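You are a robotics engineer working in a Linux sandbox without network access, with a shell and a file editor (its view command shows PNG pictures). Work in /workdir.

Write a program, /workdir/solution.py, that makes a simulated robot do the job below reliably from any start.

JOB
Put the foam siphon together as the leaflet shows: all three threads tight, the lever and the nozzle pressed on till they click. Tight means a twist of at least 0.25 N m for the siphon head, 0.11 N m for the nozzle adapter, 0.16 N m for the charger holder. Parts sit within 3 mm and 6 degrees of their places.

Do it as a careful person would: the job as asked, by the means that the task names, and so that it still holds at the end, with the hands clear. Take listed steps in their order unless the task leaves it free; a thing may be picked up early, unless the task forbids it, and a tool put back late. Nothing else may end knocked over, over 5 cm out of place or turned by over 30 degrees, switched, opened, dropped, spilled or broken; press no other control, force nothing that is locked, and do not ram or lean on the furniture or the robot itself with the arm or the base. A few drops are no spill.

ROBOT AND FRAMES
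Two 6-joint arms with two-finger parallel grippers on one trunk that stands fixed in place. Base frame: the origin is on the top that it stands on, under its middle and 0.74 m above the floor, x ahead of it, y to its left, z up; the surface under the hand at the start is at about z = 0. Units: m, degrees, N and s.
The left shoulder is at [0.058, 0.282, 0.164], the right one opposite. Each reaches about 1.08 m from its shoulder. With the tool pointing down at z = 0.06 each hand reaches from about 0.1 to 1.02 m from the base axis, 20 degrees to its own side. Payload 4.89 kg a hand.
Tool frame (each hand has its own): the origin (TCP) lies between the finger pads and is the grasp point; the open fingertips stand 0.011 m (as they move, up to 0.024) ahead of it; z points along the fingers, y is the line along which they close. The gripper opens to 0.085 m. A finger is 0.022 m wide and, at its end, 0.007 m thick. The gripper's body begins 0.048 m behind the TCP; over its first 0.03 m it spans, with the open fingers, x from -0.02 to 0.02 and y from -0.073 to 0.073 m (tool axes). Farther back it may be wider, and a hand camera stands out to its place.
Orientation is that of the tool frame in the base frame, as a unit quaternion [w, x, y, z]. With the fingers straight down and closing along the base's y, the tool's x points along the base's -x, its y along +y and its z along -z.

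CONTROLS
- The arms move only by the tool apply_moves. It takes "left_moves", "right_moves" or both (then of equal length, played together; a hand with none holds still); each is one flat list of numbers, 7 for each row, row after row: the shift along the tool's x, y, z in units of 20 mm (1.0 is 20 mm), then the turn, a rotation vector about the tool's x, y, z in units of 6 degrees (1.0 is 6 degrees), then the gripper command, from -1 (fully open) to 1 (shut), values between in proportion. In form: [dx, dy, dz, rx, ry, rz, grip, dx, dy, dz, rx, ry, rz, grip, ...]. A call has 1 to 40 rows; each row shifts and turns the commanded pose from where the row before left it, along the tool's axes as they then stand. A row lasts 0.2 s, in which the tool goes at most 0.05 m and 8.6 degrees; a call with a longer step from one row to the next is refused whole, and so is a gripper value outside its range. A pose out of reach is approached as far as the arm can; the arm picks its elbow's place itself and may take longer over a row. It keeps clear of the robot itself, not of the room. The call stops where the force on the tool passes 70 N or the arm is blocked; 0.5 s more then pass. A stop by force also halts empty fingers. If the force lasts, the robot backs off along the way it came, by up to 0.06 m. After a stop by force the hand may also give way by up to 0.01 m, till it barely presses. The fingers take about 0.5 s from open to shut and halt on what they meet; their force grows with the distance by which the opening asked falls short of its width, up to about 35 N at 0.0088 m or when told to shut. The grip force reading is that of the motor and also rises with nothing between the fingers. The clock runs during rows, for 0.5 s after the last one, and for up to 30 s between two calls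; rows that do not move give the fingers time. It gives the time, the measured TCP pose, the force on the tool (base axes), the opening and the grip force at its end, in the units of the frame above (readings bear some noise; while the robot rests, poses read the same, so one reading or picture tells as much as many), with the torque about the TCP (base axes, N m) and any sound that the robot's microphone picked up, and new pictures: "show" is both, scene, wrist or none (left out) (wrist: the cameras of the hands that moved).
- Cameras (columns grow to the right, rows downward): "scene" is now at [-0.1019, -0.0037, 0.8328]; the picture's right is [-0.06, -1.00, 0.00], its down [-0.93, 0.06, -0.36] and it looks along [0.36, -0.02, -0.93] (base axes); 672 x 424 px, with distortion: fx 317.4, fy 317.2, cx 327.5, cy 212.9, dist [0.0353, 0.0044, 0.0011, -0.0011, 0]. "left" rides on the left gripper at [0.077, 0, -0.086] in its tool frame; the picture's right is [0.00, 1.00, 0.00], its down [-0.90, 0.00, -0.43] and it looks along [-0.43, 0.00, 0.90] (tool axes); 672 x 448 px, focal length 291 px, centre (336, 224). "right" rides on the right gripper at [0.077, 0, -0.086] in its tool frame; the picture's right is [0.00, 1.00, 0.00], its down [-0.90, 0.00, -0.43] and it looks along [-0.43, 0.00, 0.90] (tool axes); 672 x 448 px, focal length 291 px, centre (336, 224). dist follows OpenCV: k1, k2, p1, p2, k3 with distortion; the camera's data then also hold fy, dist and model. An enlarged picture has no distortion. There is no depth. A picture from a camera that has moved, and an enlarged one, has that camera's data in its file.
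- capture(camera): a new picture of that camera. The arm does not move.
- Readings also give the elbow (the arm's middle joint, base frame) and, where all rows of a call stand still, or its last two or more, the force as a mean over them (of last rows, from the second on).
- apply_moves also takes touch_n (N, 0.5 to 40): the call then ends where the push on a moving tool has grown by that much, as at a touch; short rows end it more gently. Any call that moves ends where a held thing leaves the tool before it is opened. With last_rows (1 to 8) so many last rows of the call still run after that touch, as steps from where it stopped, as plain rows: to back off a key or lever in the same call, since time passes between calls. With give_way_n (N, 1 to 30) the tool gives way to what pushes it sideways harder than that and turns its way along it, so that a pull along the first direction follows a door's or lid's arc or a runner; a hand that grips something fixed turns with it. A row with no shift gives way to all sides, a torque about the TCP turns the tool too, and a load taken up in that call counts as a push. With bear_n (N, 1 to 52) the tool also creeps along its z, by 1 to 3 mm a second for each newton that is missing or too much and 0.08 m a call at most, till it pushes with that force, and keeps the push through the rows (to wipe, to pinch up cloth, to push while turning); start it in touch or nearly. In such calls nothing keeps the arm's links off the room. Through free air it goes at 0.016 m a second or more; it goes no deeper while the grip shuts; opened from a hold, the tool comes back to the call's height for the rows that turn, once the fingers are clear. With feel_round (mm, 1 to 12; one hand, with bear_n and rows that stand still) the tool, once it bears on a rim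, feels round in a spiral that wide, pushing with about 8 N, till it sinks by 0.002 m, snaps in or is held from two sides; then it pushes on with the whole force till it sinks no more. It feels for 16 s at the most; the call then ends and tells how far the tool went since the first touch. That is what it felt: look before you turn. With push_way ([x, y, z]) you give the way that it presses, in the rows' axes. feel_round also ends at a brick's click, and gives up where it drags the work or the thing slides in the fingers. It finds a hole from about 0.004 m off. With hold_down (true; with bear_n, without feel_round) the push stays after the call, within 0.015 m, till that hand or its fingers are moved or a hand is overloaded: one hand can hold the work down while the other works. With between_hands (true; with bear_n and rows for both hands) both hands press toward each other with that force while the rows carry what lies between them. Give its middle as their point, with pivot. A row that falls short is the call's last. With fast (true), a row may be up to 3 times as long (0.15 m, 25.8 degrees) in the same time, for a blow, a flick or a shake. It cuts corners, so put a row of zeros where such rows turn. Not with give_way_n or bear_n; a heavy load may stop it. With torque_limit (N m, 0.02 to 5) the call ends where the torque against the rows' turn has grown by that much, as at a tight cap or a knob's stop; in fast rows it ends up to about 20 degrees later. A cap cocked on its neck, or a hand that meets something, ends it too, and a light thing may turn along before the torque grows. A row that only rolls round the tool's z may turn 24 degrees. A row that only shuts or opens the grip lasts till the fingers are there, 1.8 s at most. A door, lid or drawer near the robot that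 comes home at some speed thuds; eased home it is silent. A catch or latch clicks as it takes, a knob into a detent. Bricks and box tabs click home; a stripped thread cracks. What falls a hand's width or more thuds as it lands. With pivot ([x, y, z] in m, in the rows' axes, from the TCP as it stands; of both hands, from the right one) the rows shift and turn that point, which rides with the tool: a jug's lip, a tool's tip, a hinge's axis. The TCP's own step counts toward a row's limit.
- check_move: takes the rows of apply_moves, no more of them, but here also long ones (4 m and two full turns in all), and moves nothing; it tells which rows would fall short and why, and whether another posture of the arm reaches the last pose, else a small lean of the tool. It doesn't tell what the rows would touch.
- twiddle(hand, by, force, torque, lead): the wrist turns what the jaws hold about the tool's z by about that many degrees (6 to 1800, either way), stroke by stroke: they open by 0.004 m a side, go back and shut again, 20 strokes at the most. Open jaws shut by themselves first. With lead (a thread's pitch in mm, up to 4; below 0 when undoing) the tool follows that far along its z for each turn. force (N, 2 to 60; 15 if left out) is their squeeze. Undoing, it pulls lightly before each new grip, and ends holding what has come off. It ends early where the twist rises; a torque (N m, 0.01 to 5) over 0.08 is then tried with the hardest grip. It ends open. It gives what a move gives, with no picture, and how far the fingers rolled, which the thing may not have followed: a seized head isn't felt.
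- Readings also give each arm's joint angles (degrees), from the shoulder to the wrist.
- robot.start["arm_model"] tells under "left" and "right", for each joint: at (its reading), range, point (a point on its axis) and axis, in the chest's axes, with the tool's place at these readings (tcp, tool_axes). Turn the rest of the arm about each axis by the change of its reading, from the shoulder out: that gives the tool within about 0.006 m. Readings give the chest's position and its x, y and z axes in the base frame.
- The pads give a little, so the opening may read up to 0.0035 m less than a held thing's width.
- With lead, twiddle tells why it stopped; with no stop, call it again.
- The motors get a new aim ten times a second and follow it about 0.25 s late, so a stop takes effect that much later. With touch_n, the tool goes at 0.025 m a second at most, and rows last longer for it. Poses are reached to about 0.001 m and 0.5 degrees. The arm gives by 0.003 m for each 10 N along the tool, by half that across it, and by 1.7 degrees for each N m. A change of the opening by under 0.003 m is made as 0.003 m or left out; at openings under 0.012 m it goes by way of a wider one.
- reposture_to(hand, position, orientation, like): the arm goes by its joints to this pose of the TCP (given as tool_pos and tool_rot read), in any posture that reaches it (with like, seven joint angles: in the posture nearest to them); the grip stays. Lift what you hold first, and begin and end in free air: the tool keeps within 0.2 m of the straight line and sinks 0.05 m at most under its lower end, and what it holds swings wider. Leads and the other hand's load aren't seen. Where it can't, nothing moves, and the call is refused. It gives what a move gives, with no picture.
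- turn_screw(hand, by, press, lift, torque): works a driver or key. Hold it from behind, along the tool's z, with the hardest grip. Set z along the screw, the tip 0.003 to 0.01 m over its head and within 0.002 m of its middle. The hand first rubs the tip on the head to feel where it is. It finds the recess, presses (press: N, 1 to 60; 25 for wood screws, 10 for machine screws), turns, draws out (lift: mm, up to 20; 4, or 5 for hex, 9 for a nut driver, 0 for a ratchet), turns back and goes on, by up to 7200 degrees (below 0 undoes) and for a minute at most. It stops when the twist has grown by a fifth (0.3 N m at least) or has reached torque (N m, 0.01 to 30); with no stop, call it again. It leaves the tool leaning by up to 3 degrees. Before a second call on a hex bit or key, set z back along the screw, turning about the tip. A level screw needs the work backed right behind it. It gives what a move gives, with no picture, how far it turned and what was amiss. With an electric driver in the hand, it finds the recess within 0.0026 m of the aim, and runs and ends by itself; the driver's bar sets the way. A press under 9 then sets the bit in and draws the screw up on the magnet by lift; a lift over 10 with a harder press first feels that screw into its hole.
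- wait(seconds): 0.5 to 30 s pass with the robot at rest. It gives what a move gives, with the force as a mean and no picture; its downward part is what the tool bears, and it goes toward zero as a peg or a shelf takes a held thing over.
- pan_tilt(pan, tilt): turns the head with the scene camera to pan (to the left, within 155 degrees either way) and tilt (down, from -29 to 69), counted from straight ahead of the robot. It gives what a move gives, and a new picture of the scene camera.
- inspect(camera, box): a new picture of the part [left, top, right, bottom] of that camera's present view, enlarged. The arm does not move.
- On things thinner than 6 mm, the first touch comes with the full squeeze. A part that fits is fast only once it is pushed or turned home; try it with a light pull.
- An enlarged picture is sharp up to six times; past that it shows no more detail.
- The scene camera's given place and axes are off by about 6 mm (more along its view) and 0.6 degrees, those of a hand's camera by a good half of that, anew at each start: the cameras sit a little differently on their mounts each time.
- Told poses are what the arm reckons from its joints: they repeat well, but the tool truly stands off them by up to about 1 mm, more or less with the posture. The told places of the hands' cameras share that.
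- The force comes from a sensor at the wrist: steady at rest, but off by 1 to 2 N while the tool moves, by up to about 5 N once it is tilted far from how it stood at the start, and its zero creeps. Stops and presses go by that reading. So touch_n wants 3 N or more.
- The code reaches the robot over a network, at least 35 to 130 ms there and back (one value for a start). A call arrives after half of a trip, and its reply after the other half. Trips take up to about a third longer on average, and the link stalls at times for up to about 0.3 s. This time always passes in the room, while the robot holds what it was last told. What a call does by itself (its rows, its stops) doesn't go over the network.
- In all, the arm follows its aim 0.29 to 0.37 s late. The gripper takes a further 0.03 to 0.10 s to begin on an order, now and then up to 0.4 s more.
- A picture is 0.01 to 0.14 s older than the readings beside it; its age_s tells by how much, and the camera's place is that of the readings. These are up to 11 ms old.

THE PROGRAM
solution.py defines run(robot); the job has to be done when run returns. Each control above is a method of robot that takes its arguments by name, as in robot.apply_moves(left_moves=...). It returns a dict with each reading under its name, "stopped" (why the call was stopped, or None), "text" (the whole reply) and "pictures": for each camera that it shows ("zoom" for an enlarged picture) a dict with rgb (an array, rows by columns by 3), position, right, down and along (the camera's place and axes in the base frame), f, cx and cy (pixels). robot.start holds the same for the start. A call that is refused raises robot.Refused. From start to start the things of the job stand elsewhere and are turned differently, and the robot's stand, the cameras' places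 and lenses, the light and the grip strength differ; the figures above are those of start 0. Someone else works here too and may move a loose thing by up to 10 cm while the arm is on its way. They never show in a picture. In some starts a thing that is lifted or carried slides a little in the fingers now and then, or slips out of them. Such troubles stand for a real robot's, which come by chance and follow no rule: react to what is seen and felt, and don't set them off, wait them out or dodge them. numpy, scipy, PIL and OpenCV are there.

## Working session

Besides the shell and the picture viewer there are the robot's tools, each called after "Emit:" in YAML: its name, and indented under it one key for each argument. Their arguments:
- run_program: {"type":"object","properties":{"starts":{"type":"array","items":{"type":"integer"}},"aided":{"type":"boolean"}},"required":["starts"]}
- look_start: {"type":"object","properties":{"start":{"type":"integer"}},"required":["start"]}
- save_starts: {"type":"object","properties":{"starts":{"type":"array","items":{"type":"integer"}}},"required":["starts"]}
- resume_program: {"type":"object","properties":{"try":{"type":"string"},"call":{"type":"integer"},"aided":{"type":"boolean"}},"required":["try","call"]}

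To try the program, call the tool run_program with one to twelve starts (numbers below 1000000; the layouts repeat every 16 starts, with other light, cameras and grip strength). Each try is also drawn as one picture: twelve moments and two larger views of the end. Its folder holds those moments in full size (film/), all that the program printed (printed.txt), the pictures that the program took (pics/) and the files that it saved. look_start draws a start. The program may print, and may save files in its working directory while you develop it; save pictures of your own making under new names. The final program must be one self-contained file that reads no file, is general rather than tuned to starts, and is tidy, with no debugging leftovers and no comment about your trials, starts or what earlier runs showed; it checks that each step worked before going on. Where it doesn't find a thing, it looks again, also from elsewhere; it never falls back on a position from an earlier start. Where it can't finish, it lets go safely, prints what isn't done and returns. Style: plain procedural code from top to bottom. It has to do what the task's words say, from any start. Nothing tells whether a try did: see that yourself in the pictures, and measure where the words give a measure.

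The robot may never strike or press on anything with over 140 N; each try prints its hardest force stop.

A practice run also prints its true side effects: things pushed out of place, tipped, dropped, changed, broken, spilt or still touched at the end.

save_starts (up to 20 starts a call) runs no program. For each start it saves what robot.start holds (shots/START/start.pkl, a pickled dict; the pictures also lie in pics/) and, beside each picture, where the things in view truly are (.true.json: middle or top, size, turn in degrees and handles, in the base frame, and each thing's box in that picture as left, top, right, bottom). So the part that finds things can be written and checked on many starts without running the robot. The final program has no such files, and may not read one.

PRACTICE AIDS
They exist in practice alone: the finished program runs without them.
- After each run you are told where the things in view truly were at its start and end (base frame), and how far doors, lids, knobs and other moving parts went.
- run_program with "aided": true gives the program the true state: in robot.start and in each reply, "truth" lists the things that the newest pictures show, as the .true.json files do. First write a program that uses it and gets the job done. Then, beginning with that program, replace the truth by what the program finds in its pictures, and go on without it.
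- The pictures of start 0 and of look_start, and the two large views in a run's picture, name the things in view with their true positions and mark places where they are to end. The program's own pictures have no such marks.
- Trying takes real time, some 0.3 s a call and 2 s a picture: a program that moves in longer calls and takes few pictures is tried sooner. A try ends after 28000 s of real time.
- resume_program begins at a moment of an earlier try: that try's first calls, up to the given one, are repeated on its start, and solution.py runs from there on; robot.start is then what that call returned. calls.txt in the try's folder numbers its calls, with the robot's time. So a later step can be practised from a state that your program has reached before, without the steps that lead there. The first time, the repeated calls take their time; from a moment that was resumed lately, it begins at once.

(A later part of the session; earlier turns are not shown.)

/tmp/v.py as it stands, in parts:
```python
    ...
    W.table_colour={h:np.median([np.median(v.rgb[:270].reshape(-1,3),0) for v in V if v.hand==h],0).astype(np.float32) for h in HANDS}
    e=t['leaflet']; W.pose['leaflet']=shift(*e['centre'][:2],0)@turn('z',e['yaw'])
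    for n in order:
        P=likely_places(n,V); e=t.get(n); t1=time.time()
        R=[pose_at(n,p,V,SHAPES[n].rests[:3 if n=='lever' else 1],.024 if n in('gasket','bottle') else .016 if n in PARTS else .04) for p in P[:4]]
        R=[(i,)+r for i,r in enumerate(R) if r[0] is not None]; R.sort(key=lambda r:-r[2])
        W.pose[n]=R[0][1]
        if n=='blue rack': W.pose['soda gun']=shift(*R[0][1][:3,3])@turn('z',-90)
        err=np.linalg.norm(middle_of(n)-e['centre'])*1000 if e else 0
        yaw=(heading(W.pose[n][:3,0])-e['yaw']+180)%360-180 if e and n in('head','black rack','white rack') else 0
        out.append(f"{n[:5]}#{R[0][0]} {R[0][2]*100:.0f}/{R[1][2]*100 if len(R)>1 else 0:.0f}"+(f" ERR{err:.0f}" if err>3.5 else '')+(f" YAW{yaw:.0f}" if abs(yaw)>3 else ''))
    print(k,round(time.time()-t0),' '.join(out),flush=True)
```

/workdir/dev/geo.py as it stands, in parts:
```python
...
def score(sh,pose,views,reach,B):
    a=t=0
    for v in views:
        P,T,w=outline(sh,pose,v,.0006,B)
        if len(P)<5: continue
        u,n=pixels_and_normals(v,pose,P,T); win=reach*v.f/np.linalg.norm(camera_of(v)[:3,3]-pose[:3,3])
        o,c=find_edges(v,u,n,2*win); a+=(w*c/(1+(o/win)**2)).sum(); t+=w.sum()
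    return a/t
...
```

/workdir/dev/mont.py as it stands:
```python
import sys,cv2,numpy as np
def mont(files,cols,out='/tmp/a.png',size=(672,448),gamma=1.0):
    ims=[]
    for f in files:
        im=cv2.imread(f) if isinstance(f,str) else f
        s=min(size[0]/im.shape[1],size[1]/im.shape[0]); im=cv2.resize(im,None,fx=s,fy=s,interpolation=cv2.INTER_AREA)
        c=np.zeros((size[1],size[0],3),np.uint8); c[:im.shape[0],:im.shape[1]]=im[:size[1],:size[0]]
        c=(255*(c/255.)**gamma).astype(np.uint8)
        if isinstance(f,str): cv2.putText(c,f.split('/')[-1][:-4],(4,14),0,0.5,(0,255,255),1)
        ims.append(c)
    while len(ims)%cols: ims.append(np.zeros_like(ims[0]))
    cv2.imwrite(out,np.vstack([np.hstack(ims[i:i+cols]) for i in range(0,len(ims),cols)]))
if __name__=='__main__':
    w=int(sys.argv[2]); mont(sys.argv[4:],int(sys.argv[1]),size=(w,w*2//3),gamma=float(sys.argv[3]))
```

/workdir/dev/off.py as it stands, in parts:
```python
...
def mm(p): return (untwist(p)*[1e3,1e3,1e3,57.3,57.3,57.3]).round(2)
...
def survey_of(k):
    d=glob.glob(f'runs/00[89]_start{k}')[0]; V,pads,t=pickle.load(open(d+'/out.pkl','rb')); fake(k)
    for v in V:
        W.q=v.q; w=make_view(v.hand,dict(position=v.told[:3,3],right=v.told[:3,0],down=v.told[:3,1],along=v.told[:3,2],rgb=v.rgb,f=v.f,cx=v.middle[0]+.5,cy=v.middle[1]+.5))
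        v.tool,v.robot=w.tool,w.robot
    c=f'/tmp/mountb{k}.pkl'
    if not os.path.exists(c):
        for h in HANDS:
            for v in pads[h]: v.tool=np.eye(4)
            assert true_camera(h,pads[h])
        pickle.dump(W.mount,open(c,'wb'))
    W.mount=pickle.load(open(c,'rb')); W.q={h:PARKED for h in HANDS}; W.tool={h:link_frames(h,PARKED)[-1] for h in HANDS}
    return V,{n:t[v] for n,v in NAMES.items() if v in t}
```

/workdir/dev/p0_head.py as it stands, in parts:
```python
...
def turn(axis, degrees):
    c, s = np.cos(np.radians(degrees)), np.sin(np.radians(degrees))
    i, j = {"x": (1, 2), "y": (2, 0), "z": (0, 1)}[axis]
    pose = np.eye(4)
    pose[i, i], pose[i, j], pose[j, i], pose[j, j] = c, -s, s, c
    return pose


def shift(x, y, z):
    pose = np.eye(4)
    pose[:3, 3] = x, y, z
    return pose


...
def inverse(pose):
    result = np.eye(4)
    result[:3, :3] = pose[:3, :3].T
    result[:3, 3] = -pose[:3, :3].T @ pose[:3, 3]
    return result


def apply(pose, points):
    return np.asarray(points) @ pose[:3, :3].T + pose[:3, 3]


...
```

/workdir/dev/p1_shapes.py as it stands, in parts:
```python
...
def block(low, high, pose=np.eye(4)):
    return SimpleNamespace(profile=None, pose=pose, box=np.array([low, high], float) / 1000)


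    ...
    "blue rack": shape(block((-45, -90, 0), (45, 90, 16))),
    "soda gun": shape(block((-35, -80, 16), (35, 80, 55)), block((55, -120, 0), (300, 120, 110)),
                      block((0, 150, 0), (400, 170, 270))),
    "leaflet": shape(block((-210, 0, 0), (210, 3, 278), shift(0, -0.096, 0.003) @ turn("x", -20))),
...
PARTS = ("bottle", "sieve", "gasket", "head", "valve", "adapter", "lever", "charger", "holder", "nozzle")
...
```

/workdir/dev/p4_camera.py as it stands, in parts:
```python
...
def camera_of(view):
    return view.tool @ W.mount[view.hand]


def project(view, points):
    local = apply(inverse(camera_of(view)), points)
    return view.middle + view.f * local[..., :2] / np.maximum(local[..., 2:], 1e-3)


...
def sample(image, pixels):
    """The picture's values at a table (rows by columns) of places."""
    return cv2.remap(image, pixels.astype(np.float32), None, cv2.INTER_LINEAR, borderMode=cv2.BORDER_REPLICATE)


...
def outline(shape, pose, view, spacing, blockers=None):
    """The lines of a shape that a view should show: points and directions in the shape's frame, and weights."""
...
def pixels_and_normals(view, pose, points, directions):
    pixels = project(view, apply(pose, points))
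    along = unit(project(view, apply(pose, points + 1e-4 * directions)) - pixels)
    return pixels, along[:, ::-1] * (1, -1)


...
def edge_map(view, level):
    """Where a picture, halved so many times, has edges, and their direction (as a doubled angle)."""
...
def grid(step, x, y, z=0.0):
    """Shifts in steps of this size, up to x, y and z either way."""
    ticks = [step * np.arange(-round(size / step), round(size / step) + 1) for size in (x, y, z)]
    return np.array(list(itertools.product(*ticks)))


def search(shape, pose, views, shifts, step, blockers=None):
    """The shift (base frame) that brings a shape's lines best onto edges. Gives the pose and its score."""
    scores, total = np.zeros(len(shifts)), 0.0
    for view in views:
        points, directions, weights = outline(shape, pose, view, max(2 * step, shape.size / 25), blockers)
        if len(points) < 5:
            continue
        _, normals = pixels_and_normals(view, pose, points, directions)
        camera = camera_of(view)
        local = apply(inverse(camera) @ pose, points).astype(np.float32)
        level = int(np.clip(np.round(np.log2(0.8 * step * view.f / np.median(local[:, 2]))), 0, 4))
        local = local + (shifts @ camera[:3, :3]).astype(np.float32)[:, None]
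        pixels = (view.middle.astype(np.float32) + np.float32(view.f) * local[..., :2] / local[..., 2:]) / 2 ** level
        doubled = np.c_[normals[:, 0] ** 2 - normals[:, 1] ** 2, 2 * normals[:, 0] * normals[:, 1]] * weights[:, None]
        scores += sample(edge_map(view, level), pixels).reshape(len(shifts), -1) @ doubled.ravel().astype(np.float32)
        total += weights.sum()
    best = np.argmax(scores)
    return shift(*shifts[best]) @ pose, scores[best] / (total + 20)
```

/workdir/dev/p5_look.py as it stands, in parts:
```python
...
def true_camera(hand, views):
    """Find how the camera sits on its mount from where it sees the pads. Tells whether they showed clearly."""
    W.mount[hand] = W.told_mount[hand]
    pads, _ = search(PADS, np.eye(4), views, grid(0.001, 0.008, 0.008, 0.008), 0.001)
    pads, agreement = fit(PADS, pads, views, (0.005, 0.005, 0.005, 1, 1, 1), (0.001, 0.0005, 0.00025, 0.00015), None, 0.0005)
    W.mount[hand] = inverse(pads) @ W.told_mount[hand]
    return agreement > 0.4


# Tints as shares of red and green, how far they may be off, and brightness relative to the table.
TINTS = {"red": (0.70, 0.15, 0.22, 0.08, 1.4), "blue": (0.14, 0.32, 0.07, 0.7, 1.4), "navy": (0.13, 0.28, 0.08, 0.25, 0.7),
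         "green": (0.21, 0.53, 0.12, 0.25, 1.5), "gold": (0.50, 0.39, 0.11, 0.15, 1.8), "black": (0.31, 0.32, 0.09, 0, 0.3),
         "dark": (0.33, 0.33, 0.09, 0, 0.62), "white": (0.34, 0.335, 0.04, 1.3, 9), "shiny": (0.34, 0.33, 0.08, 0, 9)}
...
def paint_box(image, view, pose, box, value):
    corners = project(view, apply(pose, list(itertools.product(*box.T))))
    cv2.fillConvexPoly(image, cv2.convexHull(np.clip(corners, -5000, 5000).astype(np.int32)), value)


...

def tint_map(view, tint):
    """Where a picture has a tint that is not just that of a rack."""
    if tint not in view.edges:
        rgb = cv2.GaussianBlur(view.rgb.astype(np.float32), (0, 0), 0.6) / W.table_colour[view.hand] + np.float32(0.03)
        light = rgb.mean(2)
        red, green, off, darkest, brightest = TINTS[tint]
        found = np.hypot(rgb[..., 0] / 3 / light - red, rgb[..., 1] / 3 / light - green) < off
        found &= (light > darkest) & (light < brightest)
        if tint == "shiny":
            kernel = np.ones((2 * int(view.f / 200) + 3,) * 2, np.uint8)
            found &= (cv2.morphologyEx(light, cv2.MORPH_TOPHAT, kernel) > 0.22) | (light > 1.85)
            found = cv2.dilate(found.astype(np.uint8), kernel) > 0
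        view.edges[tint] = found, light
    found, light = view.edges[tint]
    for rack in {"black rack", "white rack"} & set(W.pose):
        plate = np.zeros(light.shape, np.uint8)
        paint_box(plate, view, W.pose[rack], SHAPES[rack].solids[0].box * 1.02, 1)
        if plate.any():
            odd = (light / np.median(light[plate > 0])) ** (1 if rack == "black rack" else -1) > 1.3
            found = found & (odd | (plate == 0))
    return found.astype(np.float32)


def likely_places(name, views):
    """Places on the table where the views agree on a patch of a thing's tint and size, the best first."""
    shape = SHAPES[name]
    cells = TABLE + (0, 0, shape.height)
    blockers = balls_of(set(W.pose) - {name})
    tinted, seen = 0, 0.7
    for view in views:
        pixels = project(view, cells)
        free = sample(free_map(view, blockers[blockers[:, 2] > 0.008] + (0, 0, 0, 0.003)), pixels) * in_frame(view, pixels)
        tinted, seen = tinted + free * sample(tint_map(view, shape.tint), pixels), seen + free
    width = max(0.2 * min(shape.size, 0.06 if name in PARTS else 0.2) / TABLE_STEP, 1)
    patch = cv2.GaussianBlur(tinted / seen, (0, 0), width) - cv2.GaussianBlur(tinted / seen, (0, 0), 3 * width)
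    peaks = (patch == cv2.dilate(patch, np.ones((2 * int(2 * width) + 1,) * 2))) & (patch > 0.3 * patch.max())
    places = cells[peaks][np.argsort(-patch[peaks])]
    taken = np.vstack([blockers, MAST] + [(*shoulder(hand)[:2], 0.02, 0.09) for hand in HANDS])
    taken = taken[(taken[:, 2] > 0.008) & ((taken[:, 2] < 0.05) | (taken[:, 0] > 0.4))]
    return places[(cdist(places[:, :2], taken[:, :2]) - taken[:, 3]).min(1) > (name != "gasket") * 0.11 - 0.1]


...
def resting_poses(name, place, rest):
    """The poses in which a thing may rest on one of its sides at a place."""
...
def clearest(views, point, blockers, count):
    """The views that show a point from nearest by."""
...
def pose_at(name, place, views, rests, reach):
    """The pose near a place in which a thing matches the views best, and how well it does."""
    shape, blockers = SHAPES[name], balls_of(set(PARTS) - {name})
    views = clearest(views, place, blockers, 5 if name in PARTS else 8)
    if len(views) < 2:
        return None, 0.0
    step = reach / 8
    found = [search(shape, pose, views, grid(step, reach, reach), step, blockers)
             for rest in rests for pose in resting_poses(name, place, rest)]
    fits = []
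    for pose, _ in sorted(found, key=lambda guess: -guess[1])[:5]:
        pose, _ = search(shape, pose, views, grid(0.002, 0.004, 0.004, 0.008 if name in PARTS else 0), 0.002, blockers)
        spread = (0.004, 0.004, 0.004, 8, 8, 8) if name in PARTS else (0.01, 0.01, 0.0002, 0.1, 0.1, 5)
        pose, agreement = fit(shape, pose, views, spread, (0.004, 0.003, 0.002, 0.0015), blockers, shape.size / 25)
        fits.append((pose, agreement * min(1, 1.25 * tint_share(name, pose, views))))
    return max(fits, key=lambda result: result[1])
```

View /tmp/a.png

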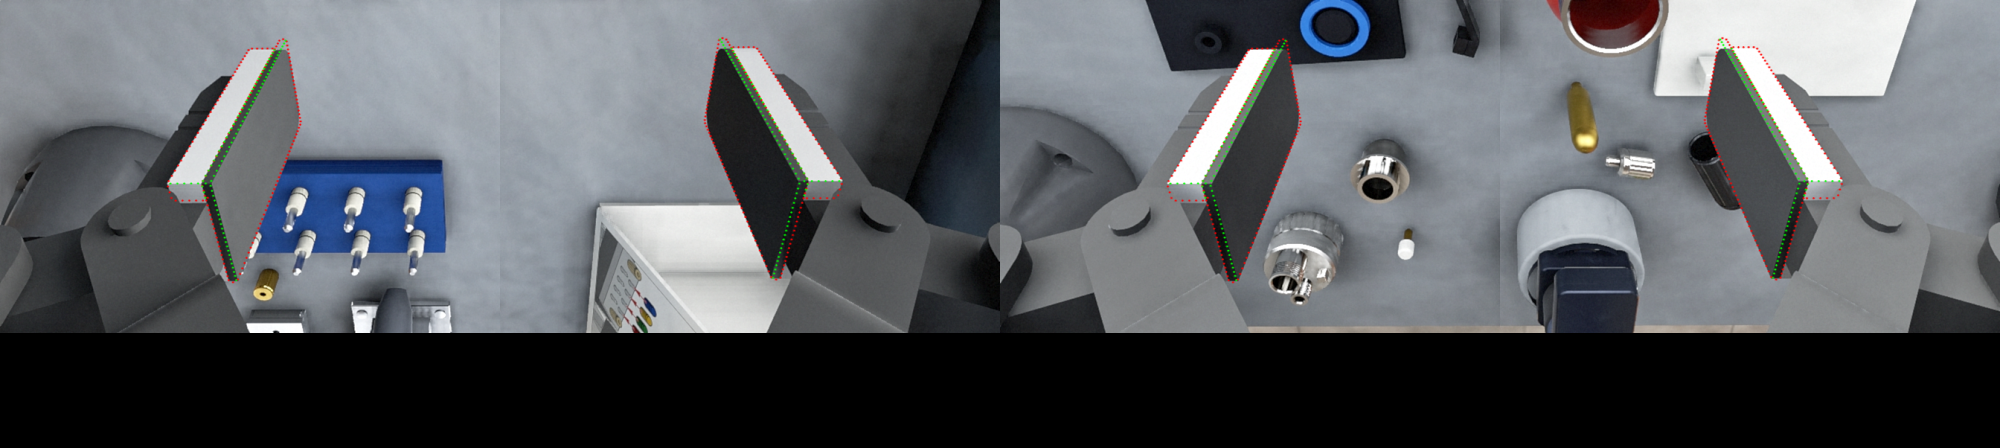

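```bash
cd /workdir; python3 - <<'E'
t=open('/workdir/dev/p5_look.py').read()
a=t.index("    pads, _ = search(PADS"); b=t.index("# Tints as")
t=t[:a]+'''    guesses = [search(PADS, shift(0, 0, z), views, grid(0.001, 0.013, 0.013, 0.001), 0.001)[0] for z in np.arange(-0.015, 0.016, 0.003)]
    fits = [fit(PADS, guess, views, (0.005, 0.005, 0.005, 1, 1, 1), (0.001, 0.0005, 0.00025, 0.00015), None, 0.0005) for guess in guesses]
    pads, agreement = max(fits, key=lambda result: result[1])
    W.mount[hand] = inverse(pads) @ W.told_mount[hand]
    return agreement


'''+t[b:]
t=t.replace('''    places = cells[peaks][np.argsort(-patch[peaks])]
''','''    places = np.c_[cells[peaks], patch[peaks]][np.argsort(-patch[peaks])]
''')
t+='''

def find_leaflet(views):
    """The leaflet stands beyond the parts and faces the robot."""
    shape, blockers = SHAPES["leaflet"], np.zeros((0, 4))
    views = [view for view in views if camera_of(view)[0, 3] > 0.24]
    found = [search(shape, shift(0.58, y, 0) @ turn("z", yaw), views, grid(0.006, 0.09, 0.06), 0.006, blockers)
             for y in np.arange(-0.24, 0.37, 0.12) for yaw in range(-120, -59, 3)]
    fits = [fit(shape, pose, views, (0.01, 0.01, 0.0002, 0.1, 0.1, 3), (0.008, 0.005, 0.003), blockers, 0.008)
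            for pose, _ in sorted(found, key=lambda guess: -guess[1])[:4]]
    return max(fits, key=lambda result: result[1])
'''
open('/workdir/dev/p5_look.py','w').write(t)
t=open('/workdir/dev/off.py').read()
t=t.replace("assert true_camera(h,pads[h])","print('cal',k,h,round(true_camera(h,pads[h]),2),mm(inverse(W.told_mount[h])@W.mount[h]))").replace('mountb','mountc')
open('/workdir/dev/off.py','w').write(t)
t=open('/tmp/v.py').read()
t=t.replace("W.pose['leaflet']=shift(*e['centre'][:2],0)@turn('z',e['yaw'])","W.pose['leaflet'],a=find_leaflet(V); out.append(f\"leaf {a:.2f} {mm(inverse(shift(*e['centre'][:2],0)@turn('z',e['yaw']))@W.pose['leaflet'])[[0,1,5]].round()} {time.time()-t0:.0f}s\")")
t=t.replace("pose_at(n,p,V","pose_at(n,p[:3],V").replace("        W.pose[n]=R[0][1]\n","        if not R: out.append(n+' NONE '+str(P)); continue\n        W.pose[n]=R[0][1]\n")
t=t.replace("out.append(f\"{n[:5]}#","if n in('head','sieve','lever','adapter','valve') or err>3.5: out.append(f\"{n[:5]}{(P[:2,3]*100).round().astype(int)}#")
open('/tmp/v.py','w').write(t)
E
export OMP_NUM_THREADS=1 OPENBLAS_NUM_THREADS=1; (python3 /tmp/v.py 0 1 2 3 4 5 6 7 > /tmp/o1 2>&1 &  python3 /tmp/v.py 8 9 10 11 12 13 14 15 > /tmp/o2 2>&1; wait); cat /tmp/o1 /tmp/o2 | grep -v ^cal | sed 's/  */ /g';  cat /tmp/o1 /tmp/o2 | grep ^cal | awk '{printf "%s ",$4}'
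```

```text
0 22 leaf 0.83 [0. 1. 0.] 1s head[40 38]#0 48/11 YAW-96 sieve[43 41]#1 56/21 lever[34 33]#1 73/49 adapt[54 43]#0 48/20 valve[49 33]#0 77/27
1 23 leaf 0.74 [ 0. 1. -0.] 1s head[36 36]#1 53/48 sieve[35 30]#1 46/26 lever[43 29]#0 71/43 adapt[45 27]#0 35/30 ERR7 valve[48 34]#0 73/0
2 22 leaf 0.72 [ 0. -0. -0.] 1s head[41 40]#1 56/44 sieve[48 46]#0 58/22 lever[40 30]#0 68/52 adapt[53 42]#0 34/22 ERR12 valve[49 32]#0 78/0
3 21 leaf 0.77 [-0. 0. -0.] 1s head[35 34]#3 52/47 sieve[39 32]#0 55/14 lever[42 32]#0 69/37 adapt[39 29]#1 27/25 ERR422 valve[45 37]#0 70/7
4 23 leaf 0.76 [-0. 2. -1.] 1s charg[32]#0 73/0 ERR4 head[39 37]#3 50/35 ERR4 sieve[46 44]#0 53/40 holde[43 31]#0 66/28 ERR5 lever[35 35]#2 67/23 adapt[51 36]#0 52/50 valve[46 35]#0 60/30
5 21 leaf 0.74 [-6. -0. 0.] 1s head[39 32]#0 60/17 sieve[43 35]#1 54/21 lever[44 32]#0 74/56 adapt[50 32]#0 32/18 ERR5 valve[42 33]#0 70/6
6 20 leaf 0.76 [-5. -0. -0.] 1s charg[32]#0 64/0 ERR4 head[38 32]#0 49/8 sieve[32 29]#1 34/20 holde[52 33]#0 74/22 ERR4 lever[41 32]#0 69/23 adapt[31 29]#0 20/18 ERR375 valve[38 31]#0 58/28
7 21 leaf 0.72 [ 1. -0. -1.] 1s head[38 35]#1 56/17 sieve[47 40]#0 62/24 lever[40 34]#0 70/48 adapt[47 34]#0 49/16 valve[49 30]#0 78/25
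8 22 leaf 0.79 [-1. 1. 0.] 2s head[35 34]#0 59/59 sieve[41 33]#1 45/19 lever[52 27]#0 67/32 adapt[50 27]#0 46/6 valve[38 29]#0 70/12
9 19 leaf 0.83 [-1. -0. 0.] 2s blue rack NONE [[ 0.267 -0.512 0.016 0.2735]] head[39 33]#2 45/13 sieve[47 43]#1 52/27 lever[45 34]#0 67/26 adapt[54 36]#0 60/0 valve[47 30]#0 77/0
10 24 leaf 0.76 [ 0. 0. -0.] 2s bottl[43 33]#1 70/68 ERR6 head[36 31]#3 31/26 sieve[40 35]#0 48/20 lever[48 33]#0 62/38 adapt[36 34]#2 22/18 ERR539 valve[42 34]#0 61/16
11 22 leaf 0.81 [ 1. -0. 0.] 2s head[42 37]#0 58/14 sieve[43 41]#0 51/17 lever[43 37]#0 67/46 adapt[48 32]#0 46/16 valve[48 34]#0 73/37
12 24 leaf 0.77 [ 1. -0. -0.] 2s head[35 33]#2 54/29 sieve[38 32]#0 43/19 lever[44 38]#0 40/39 ERR4 adapt[37 25]#0 54/31 valve[50 35]#0 77/15
13 24 leaf 0.83 [ 1. -0. 0.] 2s head[45 37]#0 62/37 sieve[41 35]#0 54/35 lever[46 35]#0 77/36 adapt[45 39]#0 54/40 valve[50 35]#0 77/24
14 24 leaf 0.69 [-0. 1. -1.] 2s head[44 43]#1 62/13 sieve[48 43]#1 57/23 lever[41 36]#0 76/36 adapt[56 33]#0 45/19 ERR5 valve[42 34]#0 48/1
15 23 leaf 0.71 [-0. -0. 0.] 2s head[43 33]#0 54/6 sieve[44 33]#2 37/19 lever[48 36]#0 64/48 adapt[51 40]#0 32/17 ERR9 valve[51 35]#0 79/22
0.66 0.58 0.66 0.64 0.66 0.61 0.68 0.62 0.63 0.57 0.6 0.63 0.69 0.61 0.66 0.62 0.67 0.59 0.64 0.59 0.67 0.63 0.67 0.6 0.66 0.63 0.64 0.62 0.66 0.58 0.65 0.6 
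```

```bash
cd /workdir; python3 - <<'E'
t=open('/workdir/dev/p5_look.py').read()
a=t.index("def tint_map"); b=t.index("def likely_places")
t=t[:a]+'''def tint_map(view, tint):
    """Where a picture has a tint that is not just that of a rack."""
    racks = tuple(rack for rack in ("black rack", "white rack") if rack in W.pose)
    if (tint, racks) not in view.edges:
        rgb = cv2.GaussianBlur(view.rgb.astype(np.float32), (0, 0), 0.6) / W.table_colour[view.hand] + np.float32(0.03)
        light = rgb.mean(2)
        red, green, off, darkest, brightest = TINTS[tint]
        found = np.hypot(rgb[..., 0] / 3 / light - red, rgb[..., 1] / 3 / light - green) < off
        found &= (light > darkest) & (light < brightest)
        kernel = np.ones((2 * int(view.f / 200) + 3,) * 2, np.uint8)
        if tint == "shiny":
            glints, streaks = (cv2.morphologyEx(light, way, kernel) for way in (cv2.MORPH_TOPHAT, cv2.MORPH_BLACKHAT))
            found &= (glints > 0.2) | (streaks > 0.3) | (light > 1.9)
        for rack in racks:
            plate = np.zeros(light.shape, np.uint8)
            paint_box(plate, view, W.pose[rack], SHAPES[rack].solids[0].box * 1.02, 1)
            if plate.any():
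                ratio = light / np.median(light[plate > 0])
                found &= (plate == 0) | (ratio > 1.3 if rack == "black rack" else np.abs(ratio - 0.9) > 0.17)
        found = found.astype(np.float32)
        view.edges[tint, racks] = cv2.morphologyEx(found, cv2.MORPH_CLOSE, kernel, iterations=2) if tint == "shiny" else found
    return view.edges[tint, racks]


'''+t[b:]
t=t.replace('''    found = [search(shape, pose, views, grid(step, reach, reach), step, blockers)
             for rest in rests for pose in resting_poses(name, place, rest)]
''','''    found = [search(shape, pose, views, grid(step, reach, reach), step, blockers, shape.tint)
             for rest in rests for pose in resting_poses(name, place, rest)]
''').replace("0.008 if name in PARTS else 0), 0.002, blockers)","0.008 if name in PARTS else 0), 0.002, blockers, shape.tint)")
t=t.replace("key=lambda guess: -guess[1])[:5]:","key=lambda guess: -guess[1])[:6]:")
open('/workdir/dev/p5_look.py','w').write(t)
t=open('/workdir/dev/p4_camera.py').read()
a=t.index("def search(")
t=t[:a]+'''def search(shape, pose, views, shifts, step, blockers=None, tint=None):
    """The shift (base frame) that brings a shape's lines best onto edges, and its body onto a tint. With its score."""
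    def shifted_pixels(view, points):
        camera = camera_of(view)
        local = apply(inverse(camera) @ pose, points).astype(np.float32) + (shifts @ camera[:3, :3]).astype(np.float32)[:, None]
        return view.middle.astype(np.float32) + np.float32(view.f) * local[..., :2] / local[..., 2:]

    edges, tinted, total = np.zeros(len(shifts)), 0, 20
    for view in views:
        points, directions, weights = outline(shape, pose, view, max(2 * step, shape.size / 25), blockers)
        if len(points) < 5:
            continue
        _, normals = pixels_and_normals(view, pose, points, directions)
        scale = view.f / apply(inverse(camera_of(view)) @ pose, shape.middle)[2]
        level = int(np.clip(np.round(np.log2(0.8 * step * abs(scale))), 0, 4))
        doubled = np.c_[normals[:, 0] ** 2 - normals[:, 1] ** 2, 2 * normals[:, 0] * normals[:, 1]] * weights[:, None]
        found = sample(edge_map(view, level), shifted_pixels(view, points) / 2 ** level)
        edges, total = edges + found.reshape(len(shifts), -1) @ doubled.ravel().astype(np.float32), total + weights.sum()
        if tint:
            tinted = tinted + sample(tint_map(view, tint), shifted_pixels(view, shape.balls[:, :3])).mean(1)
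    scores = edges / total + 0.4 * tinted / len(views)
    return shift(*shifts[np.argmax(scores)]) @ pose, scores.max()
'''
open('/workdir/dev/p4_camera.py','w').write(t)
t=open('/tmp/v.py').read()
t=t.replace("R.sort(key=lambda r:-r[2])","R.sort(key=lambda r:-r[2]-.5*P[r[0],3])").replace('out.append(f"leaf','(f"leaf')
open('/tmp/v.py','w').write(t)
E
export OMP_NUM_THREADS=1 OPENBLAS_NUM_THREADS=1; (python3 /tmp/v.py 0 1 2 3 4 5 6 7 > /tmp/o1 2>&1 &  python3 /tmp/v.py 8 9 10 11 12 13 14 15 > /tmp/o2 2>&1; wait); cat /tmp/o1 /tmp/o2 | grep -v ^cal | sed 's/  */ /g'
```

```text
0 30 head[53 35]#0 59/16 sieve[38 36]#2 43/21 lever[34 33]#1 73/59 adapt[50 31]#0 51/20 valve[49 33]#0 77/27
1 31 head[38 33]#0 54/31 sieve[30 28]#2 36/32 lever[43 29]#0 71/44 adapt[31 26]#1 46/39 ERR690 valve[48 35]#0 73/47
2 29 head[40 36]#0 46/14 YAW-22 sieve[43 35]#0 49/17 lever[40 30]#0 68/52 adapt[46 32]#0 38/32 valve[49 32]#0 78/26
3 29 head[35 32]#1 44/29 sieve[35 30]#1 43/28 lever[42 32]#0 69/43 adapt[29 28]#0 48/38 ERR411 valve[45 37]#0 70/28
4 30 charg[32]#0 73/0 ERR4 head[39 33]#1 56/42 ERR5 sieve[42 37]#0 45/45 holde[43 31]#0 66/28 ERR5 lever[35 32]#1 67/49 adapt[47 30]#0 52/56 valve[46 35]#0 60/33
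5 27 head[41 35]#0 60/12 sieve[38 37]#2 45/21 lever[44 32]#0 74/53 adapt[51 34]#0 45/18 valve[42 33]#0 70/24
6 29 charg[32]#0 64/0 ERR4 head[43 34]#0 50/7 YAW4 sieve[36 26]#1 28/13 holde[52 33]#0 74/23 ERR4 lever[41 32]#0 69/47 adapt[33 24]#2 43/22 ERR429 valve[38 31]#0 58/18
7 27 head[35 34]#0 57/11 sieve[40 37]#0 49/15 lever[40 34]#0 70/48 adapt[38 33]#0 40/14 valve[49 30]#0 78/37
8 28 head[37 20]#0 57/7 sieve[29 25]#1 31/13 lever[52 27]#0 68/31 adapt[39 27]#0 39/4 valve[38 29]#0 70/12
9 26 blue rack NONE [[ 0.267 -0.512 0.016 0.2735]] head[35 33]#0 58/15 sieve[40 38]#0 44/20 lever[45 34]#0 67/25 adapt[50 29]#0 60/0 valve[47 30]#0 77/0
10 36 head[37 22]#0 34/27 ERR609 YAW-7 sieve[32 24]#0 41/11 lever[48 32]#0 62/42 adapt[35 25]#0 30/32 valve[42 34]#0 61/22
11 31 head[43 36]#0 58/12 sieve[37 36]#0 43/14 lever[43 37]#0 67/46 adapt[38 31]#0 37/16 valve[48 34]#0 72/20
12 33 head[36 34]#0 59/33 sieve[35 34]#0 32/31 lever[44 38]#0 53/43 ERR6 adapt[27 27]#0 46/42 ERR320 valve[50 35]#0 77/35
13 32 head[47 32]#0 62/39 sieve[35 33]#0 48/34 lever[46 35]#0 77/46 adapt[41 29]#0 54/44 valve[50 35]#0 77/32
14 32 head[48 34]#0 62/18 sieve[39 37]#0 45/36 lever[41 36]#0 76/48 adapt[50 32]#0 52/48 valve[42 34]#0 48/14
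15 31 head[48 35]#0 54/7 sieve[37 36]#0 19/21 ERR318 lever[52 48]#1 64/51 adapt[32 32]#3 26/12 ERR367 valve[51 35]#0 79/22
```

```bash
cd /workdir; cat > /tmp/v2.py <<'E'
exec(open('dev/off.py').read())
order=['blue rack','black rack','white rack','bottle','gasket','nozzle','charger','head','sieve','holder','lever','adapter','valve']
ims=[]
for k,n in ((1,'adapter'),(3,'adapter'),(6,'adapter'),(10,'head'),(12,'adapter'),(15,'sieve')):
    V,t=survey_of(k)
    W.table_colour={h:np.median([np.median(v.rgb[:270].reshape(-1,3),0) for v in V if v.hand==h],0).astype(np.float32) for h in HANDS}
    e=t['leaflet']; W.pose['leaflet']=shift(*e['centre'][:2],0)@turn('z',e['yaw'])
    for m in order[:order.index(n)]:
        e=t.get(m,dict(centre=[.28,-.425,.008],yaw=-90))
        if m in('nozzle','holder','lever'): W.pose[m]=pose_at(m,np.array(e['centre']),V,SHAPES[m].rests[:3 if m=='lever' else 1],.008)[0]
        else: W.pose[m]=shift(*e['centre'])@turn('z',e['yaw'])@shift(*-SHAPES[m].middle)
    W.pose['soda gun']=shift(*W.pose['blue rack'][:2,3],0)@turn('z',-90)
    P=likely_places(n,V); P=[np.array(t[n]['centre'])]+[p[:3] for p in P[:3]]
    print(k,n,np.round(P,3).tolist())
    for p in P:
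        v=clearest(V,p,np.zeros((0,4)),6)[:1] or V[:1]; v=v[0]
        for f in (v.rgb[:,:,::-1].copy(),np.dstack([tint_map(v,SHAPES[n].tint)*255]*3).astype('uint8')):
            ims.append(cv2.resize(cv2.getRectSubPix(f,(90,90),tuple(project(v,p))),None,fx=2,fy=2,interpolation=cv2.INTER_CUBIC))
mont(ims,8,size=(180,180))
E
python3 /tmp/v2.py
```

```text
1 adapter [[0.055, 0.072, 0.011], [0.06, 0.073, 0.014], [0.549, -0.413, 0.014], [0.528, -0.464, 0.014]]
3 adapter [[0.217, -0.178, 0.011], [0.549, -0.416, 0.014], [0.534, -0.446, 0.014], [0.219, -0.176, 0.014]]
6 adapter [[0.205, -0.206, 0.019], [0.552, -0.548, 0.014], [0.204, -0.194, 0.014], [0.483, -0.509, 0.014]]
10 head [[0.246, 0.149, 0.028], [0.528, -0.407, 0.035], [0.144, 0.154, 0.035], [0.246, 0.169, 0.035]]
12 adapter [[0.405, -0.144, 0.011], [0.531, -0.452, 0.014], [0.537, -0.428, 0.014], [0.408, -0.146, 0.014]]
15 sieve [[0.232, 0.092, 0.018], [0.411, -0.161, 0.028], [0.537, -0.527, 0.028], [0.243, 0.085, 0.028]]
```

View /tmp/a.png

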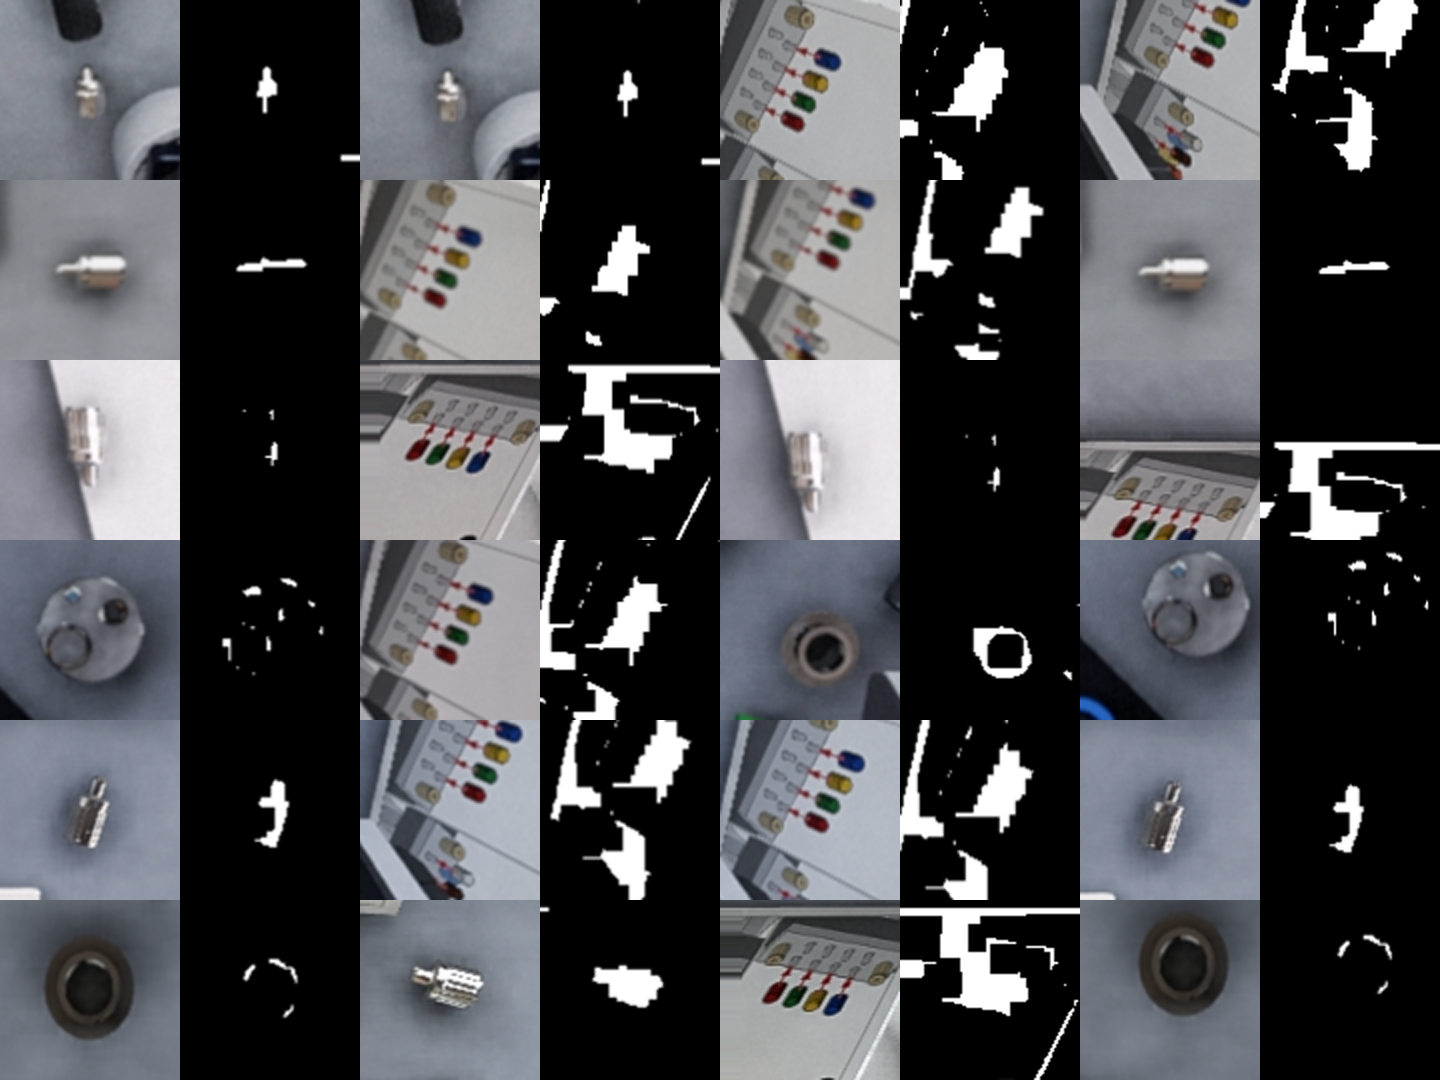

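```bash
cd /workdir; python3 - <<'E'
t=open('/workdir/dev/p5_look.py').read()
t=t.replace("found &= (glints > 0.2) | (streaks > 0.3) | (light > 1.9)","found &= (glints > 0.09) | (streaks > 0.12) | (light > 1.9) | (rgb[..., 0] > 1.13 * rgb[..., 2])")
t=t.replace("np.abs(ratio - 0.9) > 0.17)","np.abs(ratio - 0.98) > 0.09)")
t=t.replace("    if len(views) < 2:\n","    if len(views) < 1 + (name in PARTS):\n")
open('/workdir/dev/p5_look.py','w').write(t)
t=open('/workdir/dev/p1_shapes.py').read()
t=t.replace("block((0, 150, 0), (400, 170, 270))","block((-5, 150, 0), (400, 330, 270))")
open('/workdir/dev/p1_shapes.py','w').write(t)
t=open('/tmp/v.py').read()
t=t.replace("'charger','head','sieve','holder','lever','adapter','valve']","'charger','holder','head','sieve','lever','valve','adapter']")
open('/tmp/v.py','w').write(t)
E
export OMP_NUM_THREADS=1 OPENBLAS_NUM_THREADS=1; (python3 /tmp/v.py 0 1 2 3 4 5 6 7 > /tmp/o1 2>&1 &  python3 /tmp/v.py 8 9 10 11 12 13 14 15 > /tmp/o2 2>&1; wait); cat /tmp/o1 /tmp/o2 | grep -v ^cal | sed 's/  */ /g'
```

```text
0 30 head[51 51]#1 59/24 sieve[51 45]#0 65/23 lever[33 13]#0 73/9 valve[49 46]#0 77/49 adapt[57]#0 51/0
1 29 head[50 47]#0 54/22 sieve[49 38]#0 60/12 lever[43 19]#0 71/26 valve[48 35]#0 73/47 adapt[48 15]#0 48/33 ERR6
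2 26 head[53 49]#1 56/26 sieve[54 45]#0 61/22 lever[40 23]#0 68/19 valve[49 46]#0 78/42 adapt[54]#0 45/0
3 24 head[50 46]#1 53/24 sieve[52 41]#0 64/20 lever[42 13]#0 69/17 valve[45 29]#0 70/40 adapt[53 24]#0 38/0 ERR6
4 27 charg[32]#0 73/0 ERR4 holde[43 36]#0 66/18 ERR5 head[55 46]#1 56/27 ERR5 sieve[56 45]#0 58/28 lever[32 19]#0 67/28 valve[45 37]#0 60/33 adapt[54 19]#0 52/28
5 24 head[54 48]#1 60/24 sieve[55 46]#0 65/27 lever[44 28]#0 74/25 valve[42 26]#0 70/5 adapt[56]#0 45/0
6 26 charg[32]#0 64/0 ERR4 holde[52 33]#0 74/19 ERR4 head[52 46]#0 50/23 sieve[48 42]#0 53/18 lever[41 14]#0 69/22 valve[38 20]#0 58/22 adapt[48]#0 46/0
7 23 head[56 42]#1 57/24 sieve[56 41]#0 63/22 lever[40 34]#0 70/23 valve[49 20]#0 78/15 adapt[51]#0 48/0
8 30 head[57 53]#1 59/20 sieve[60 46]#0 62/19 lever[52 25]#0 68/42 valve[39 38]#1 70/32 adapt[56 27]#0 47/29
9 30 head[57 52]#1 60/22 sieve[59 42]#0 57/26 lever[45 34]#0 67/25 valve[47 27]#0 77/32 adapt[54 30]#0 60/26
10 30 head[56 50]#1 52/19 sieve[56 49]#0 56/19 lever[48 30]#0 62/21 valve[42 29]#0 61/20 adapt[57 24]#0 46/23
11 29 head[56 54]#1 58/23 sieve[56 42]#0 62/20 lever[43 28]#0 67/27 valve[48 38]#0 72/42 adapt[54]#0 46/0
12 28 head[58 51]#0 59/20 sieve[53 41]#0 57/23 lever[44 38]#0 53/27 ERR6 valve[50 34]#0 77/35 adapt[53 29]#0 59/17
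13 25 head[57 49]#1 62/24 sieve[58 43]#0 61/20 lever[46 35]#0 77/21 valve[50 28]#0 77/22 adapt[56]#0 54/0
14 28 head[54 51]#1 62/22 sieve[56 46]#0 61/24 lever[41 26]#0 76/31 valve[42 33]#0 48/38 adapt[56]#0 47/0
15 27 head[56 54]#1 54/21 sieve[60 48]#0 68/25 lever[48 30]#0 64/33 valve[51 35]#0 79/33 adapt[57]#0 58/0
```

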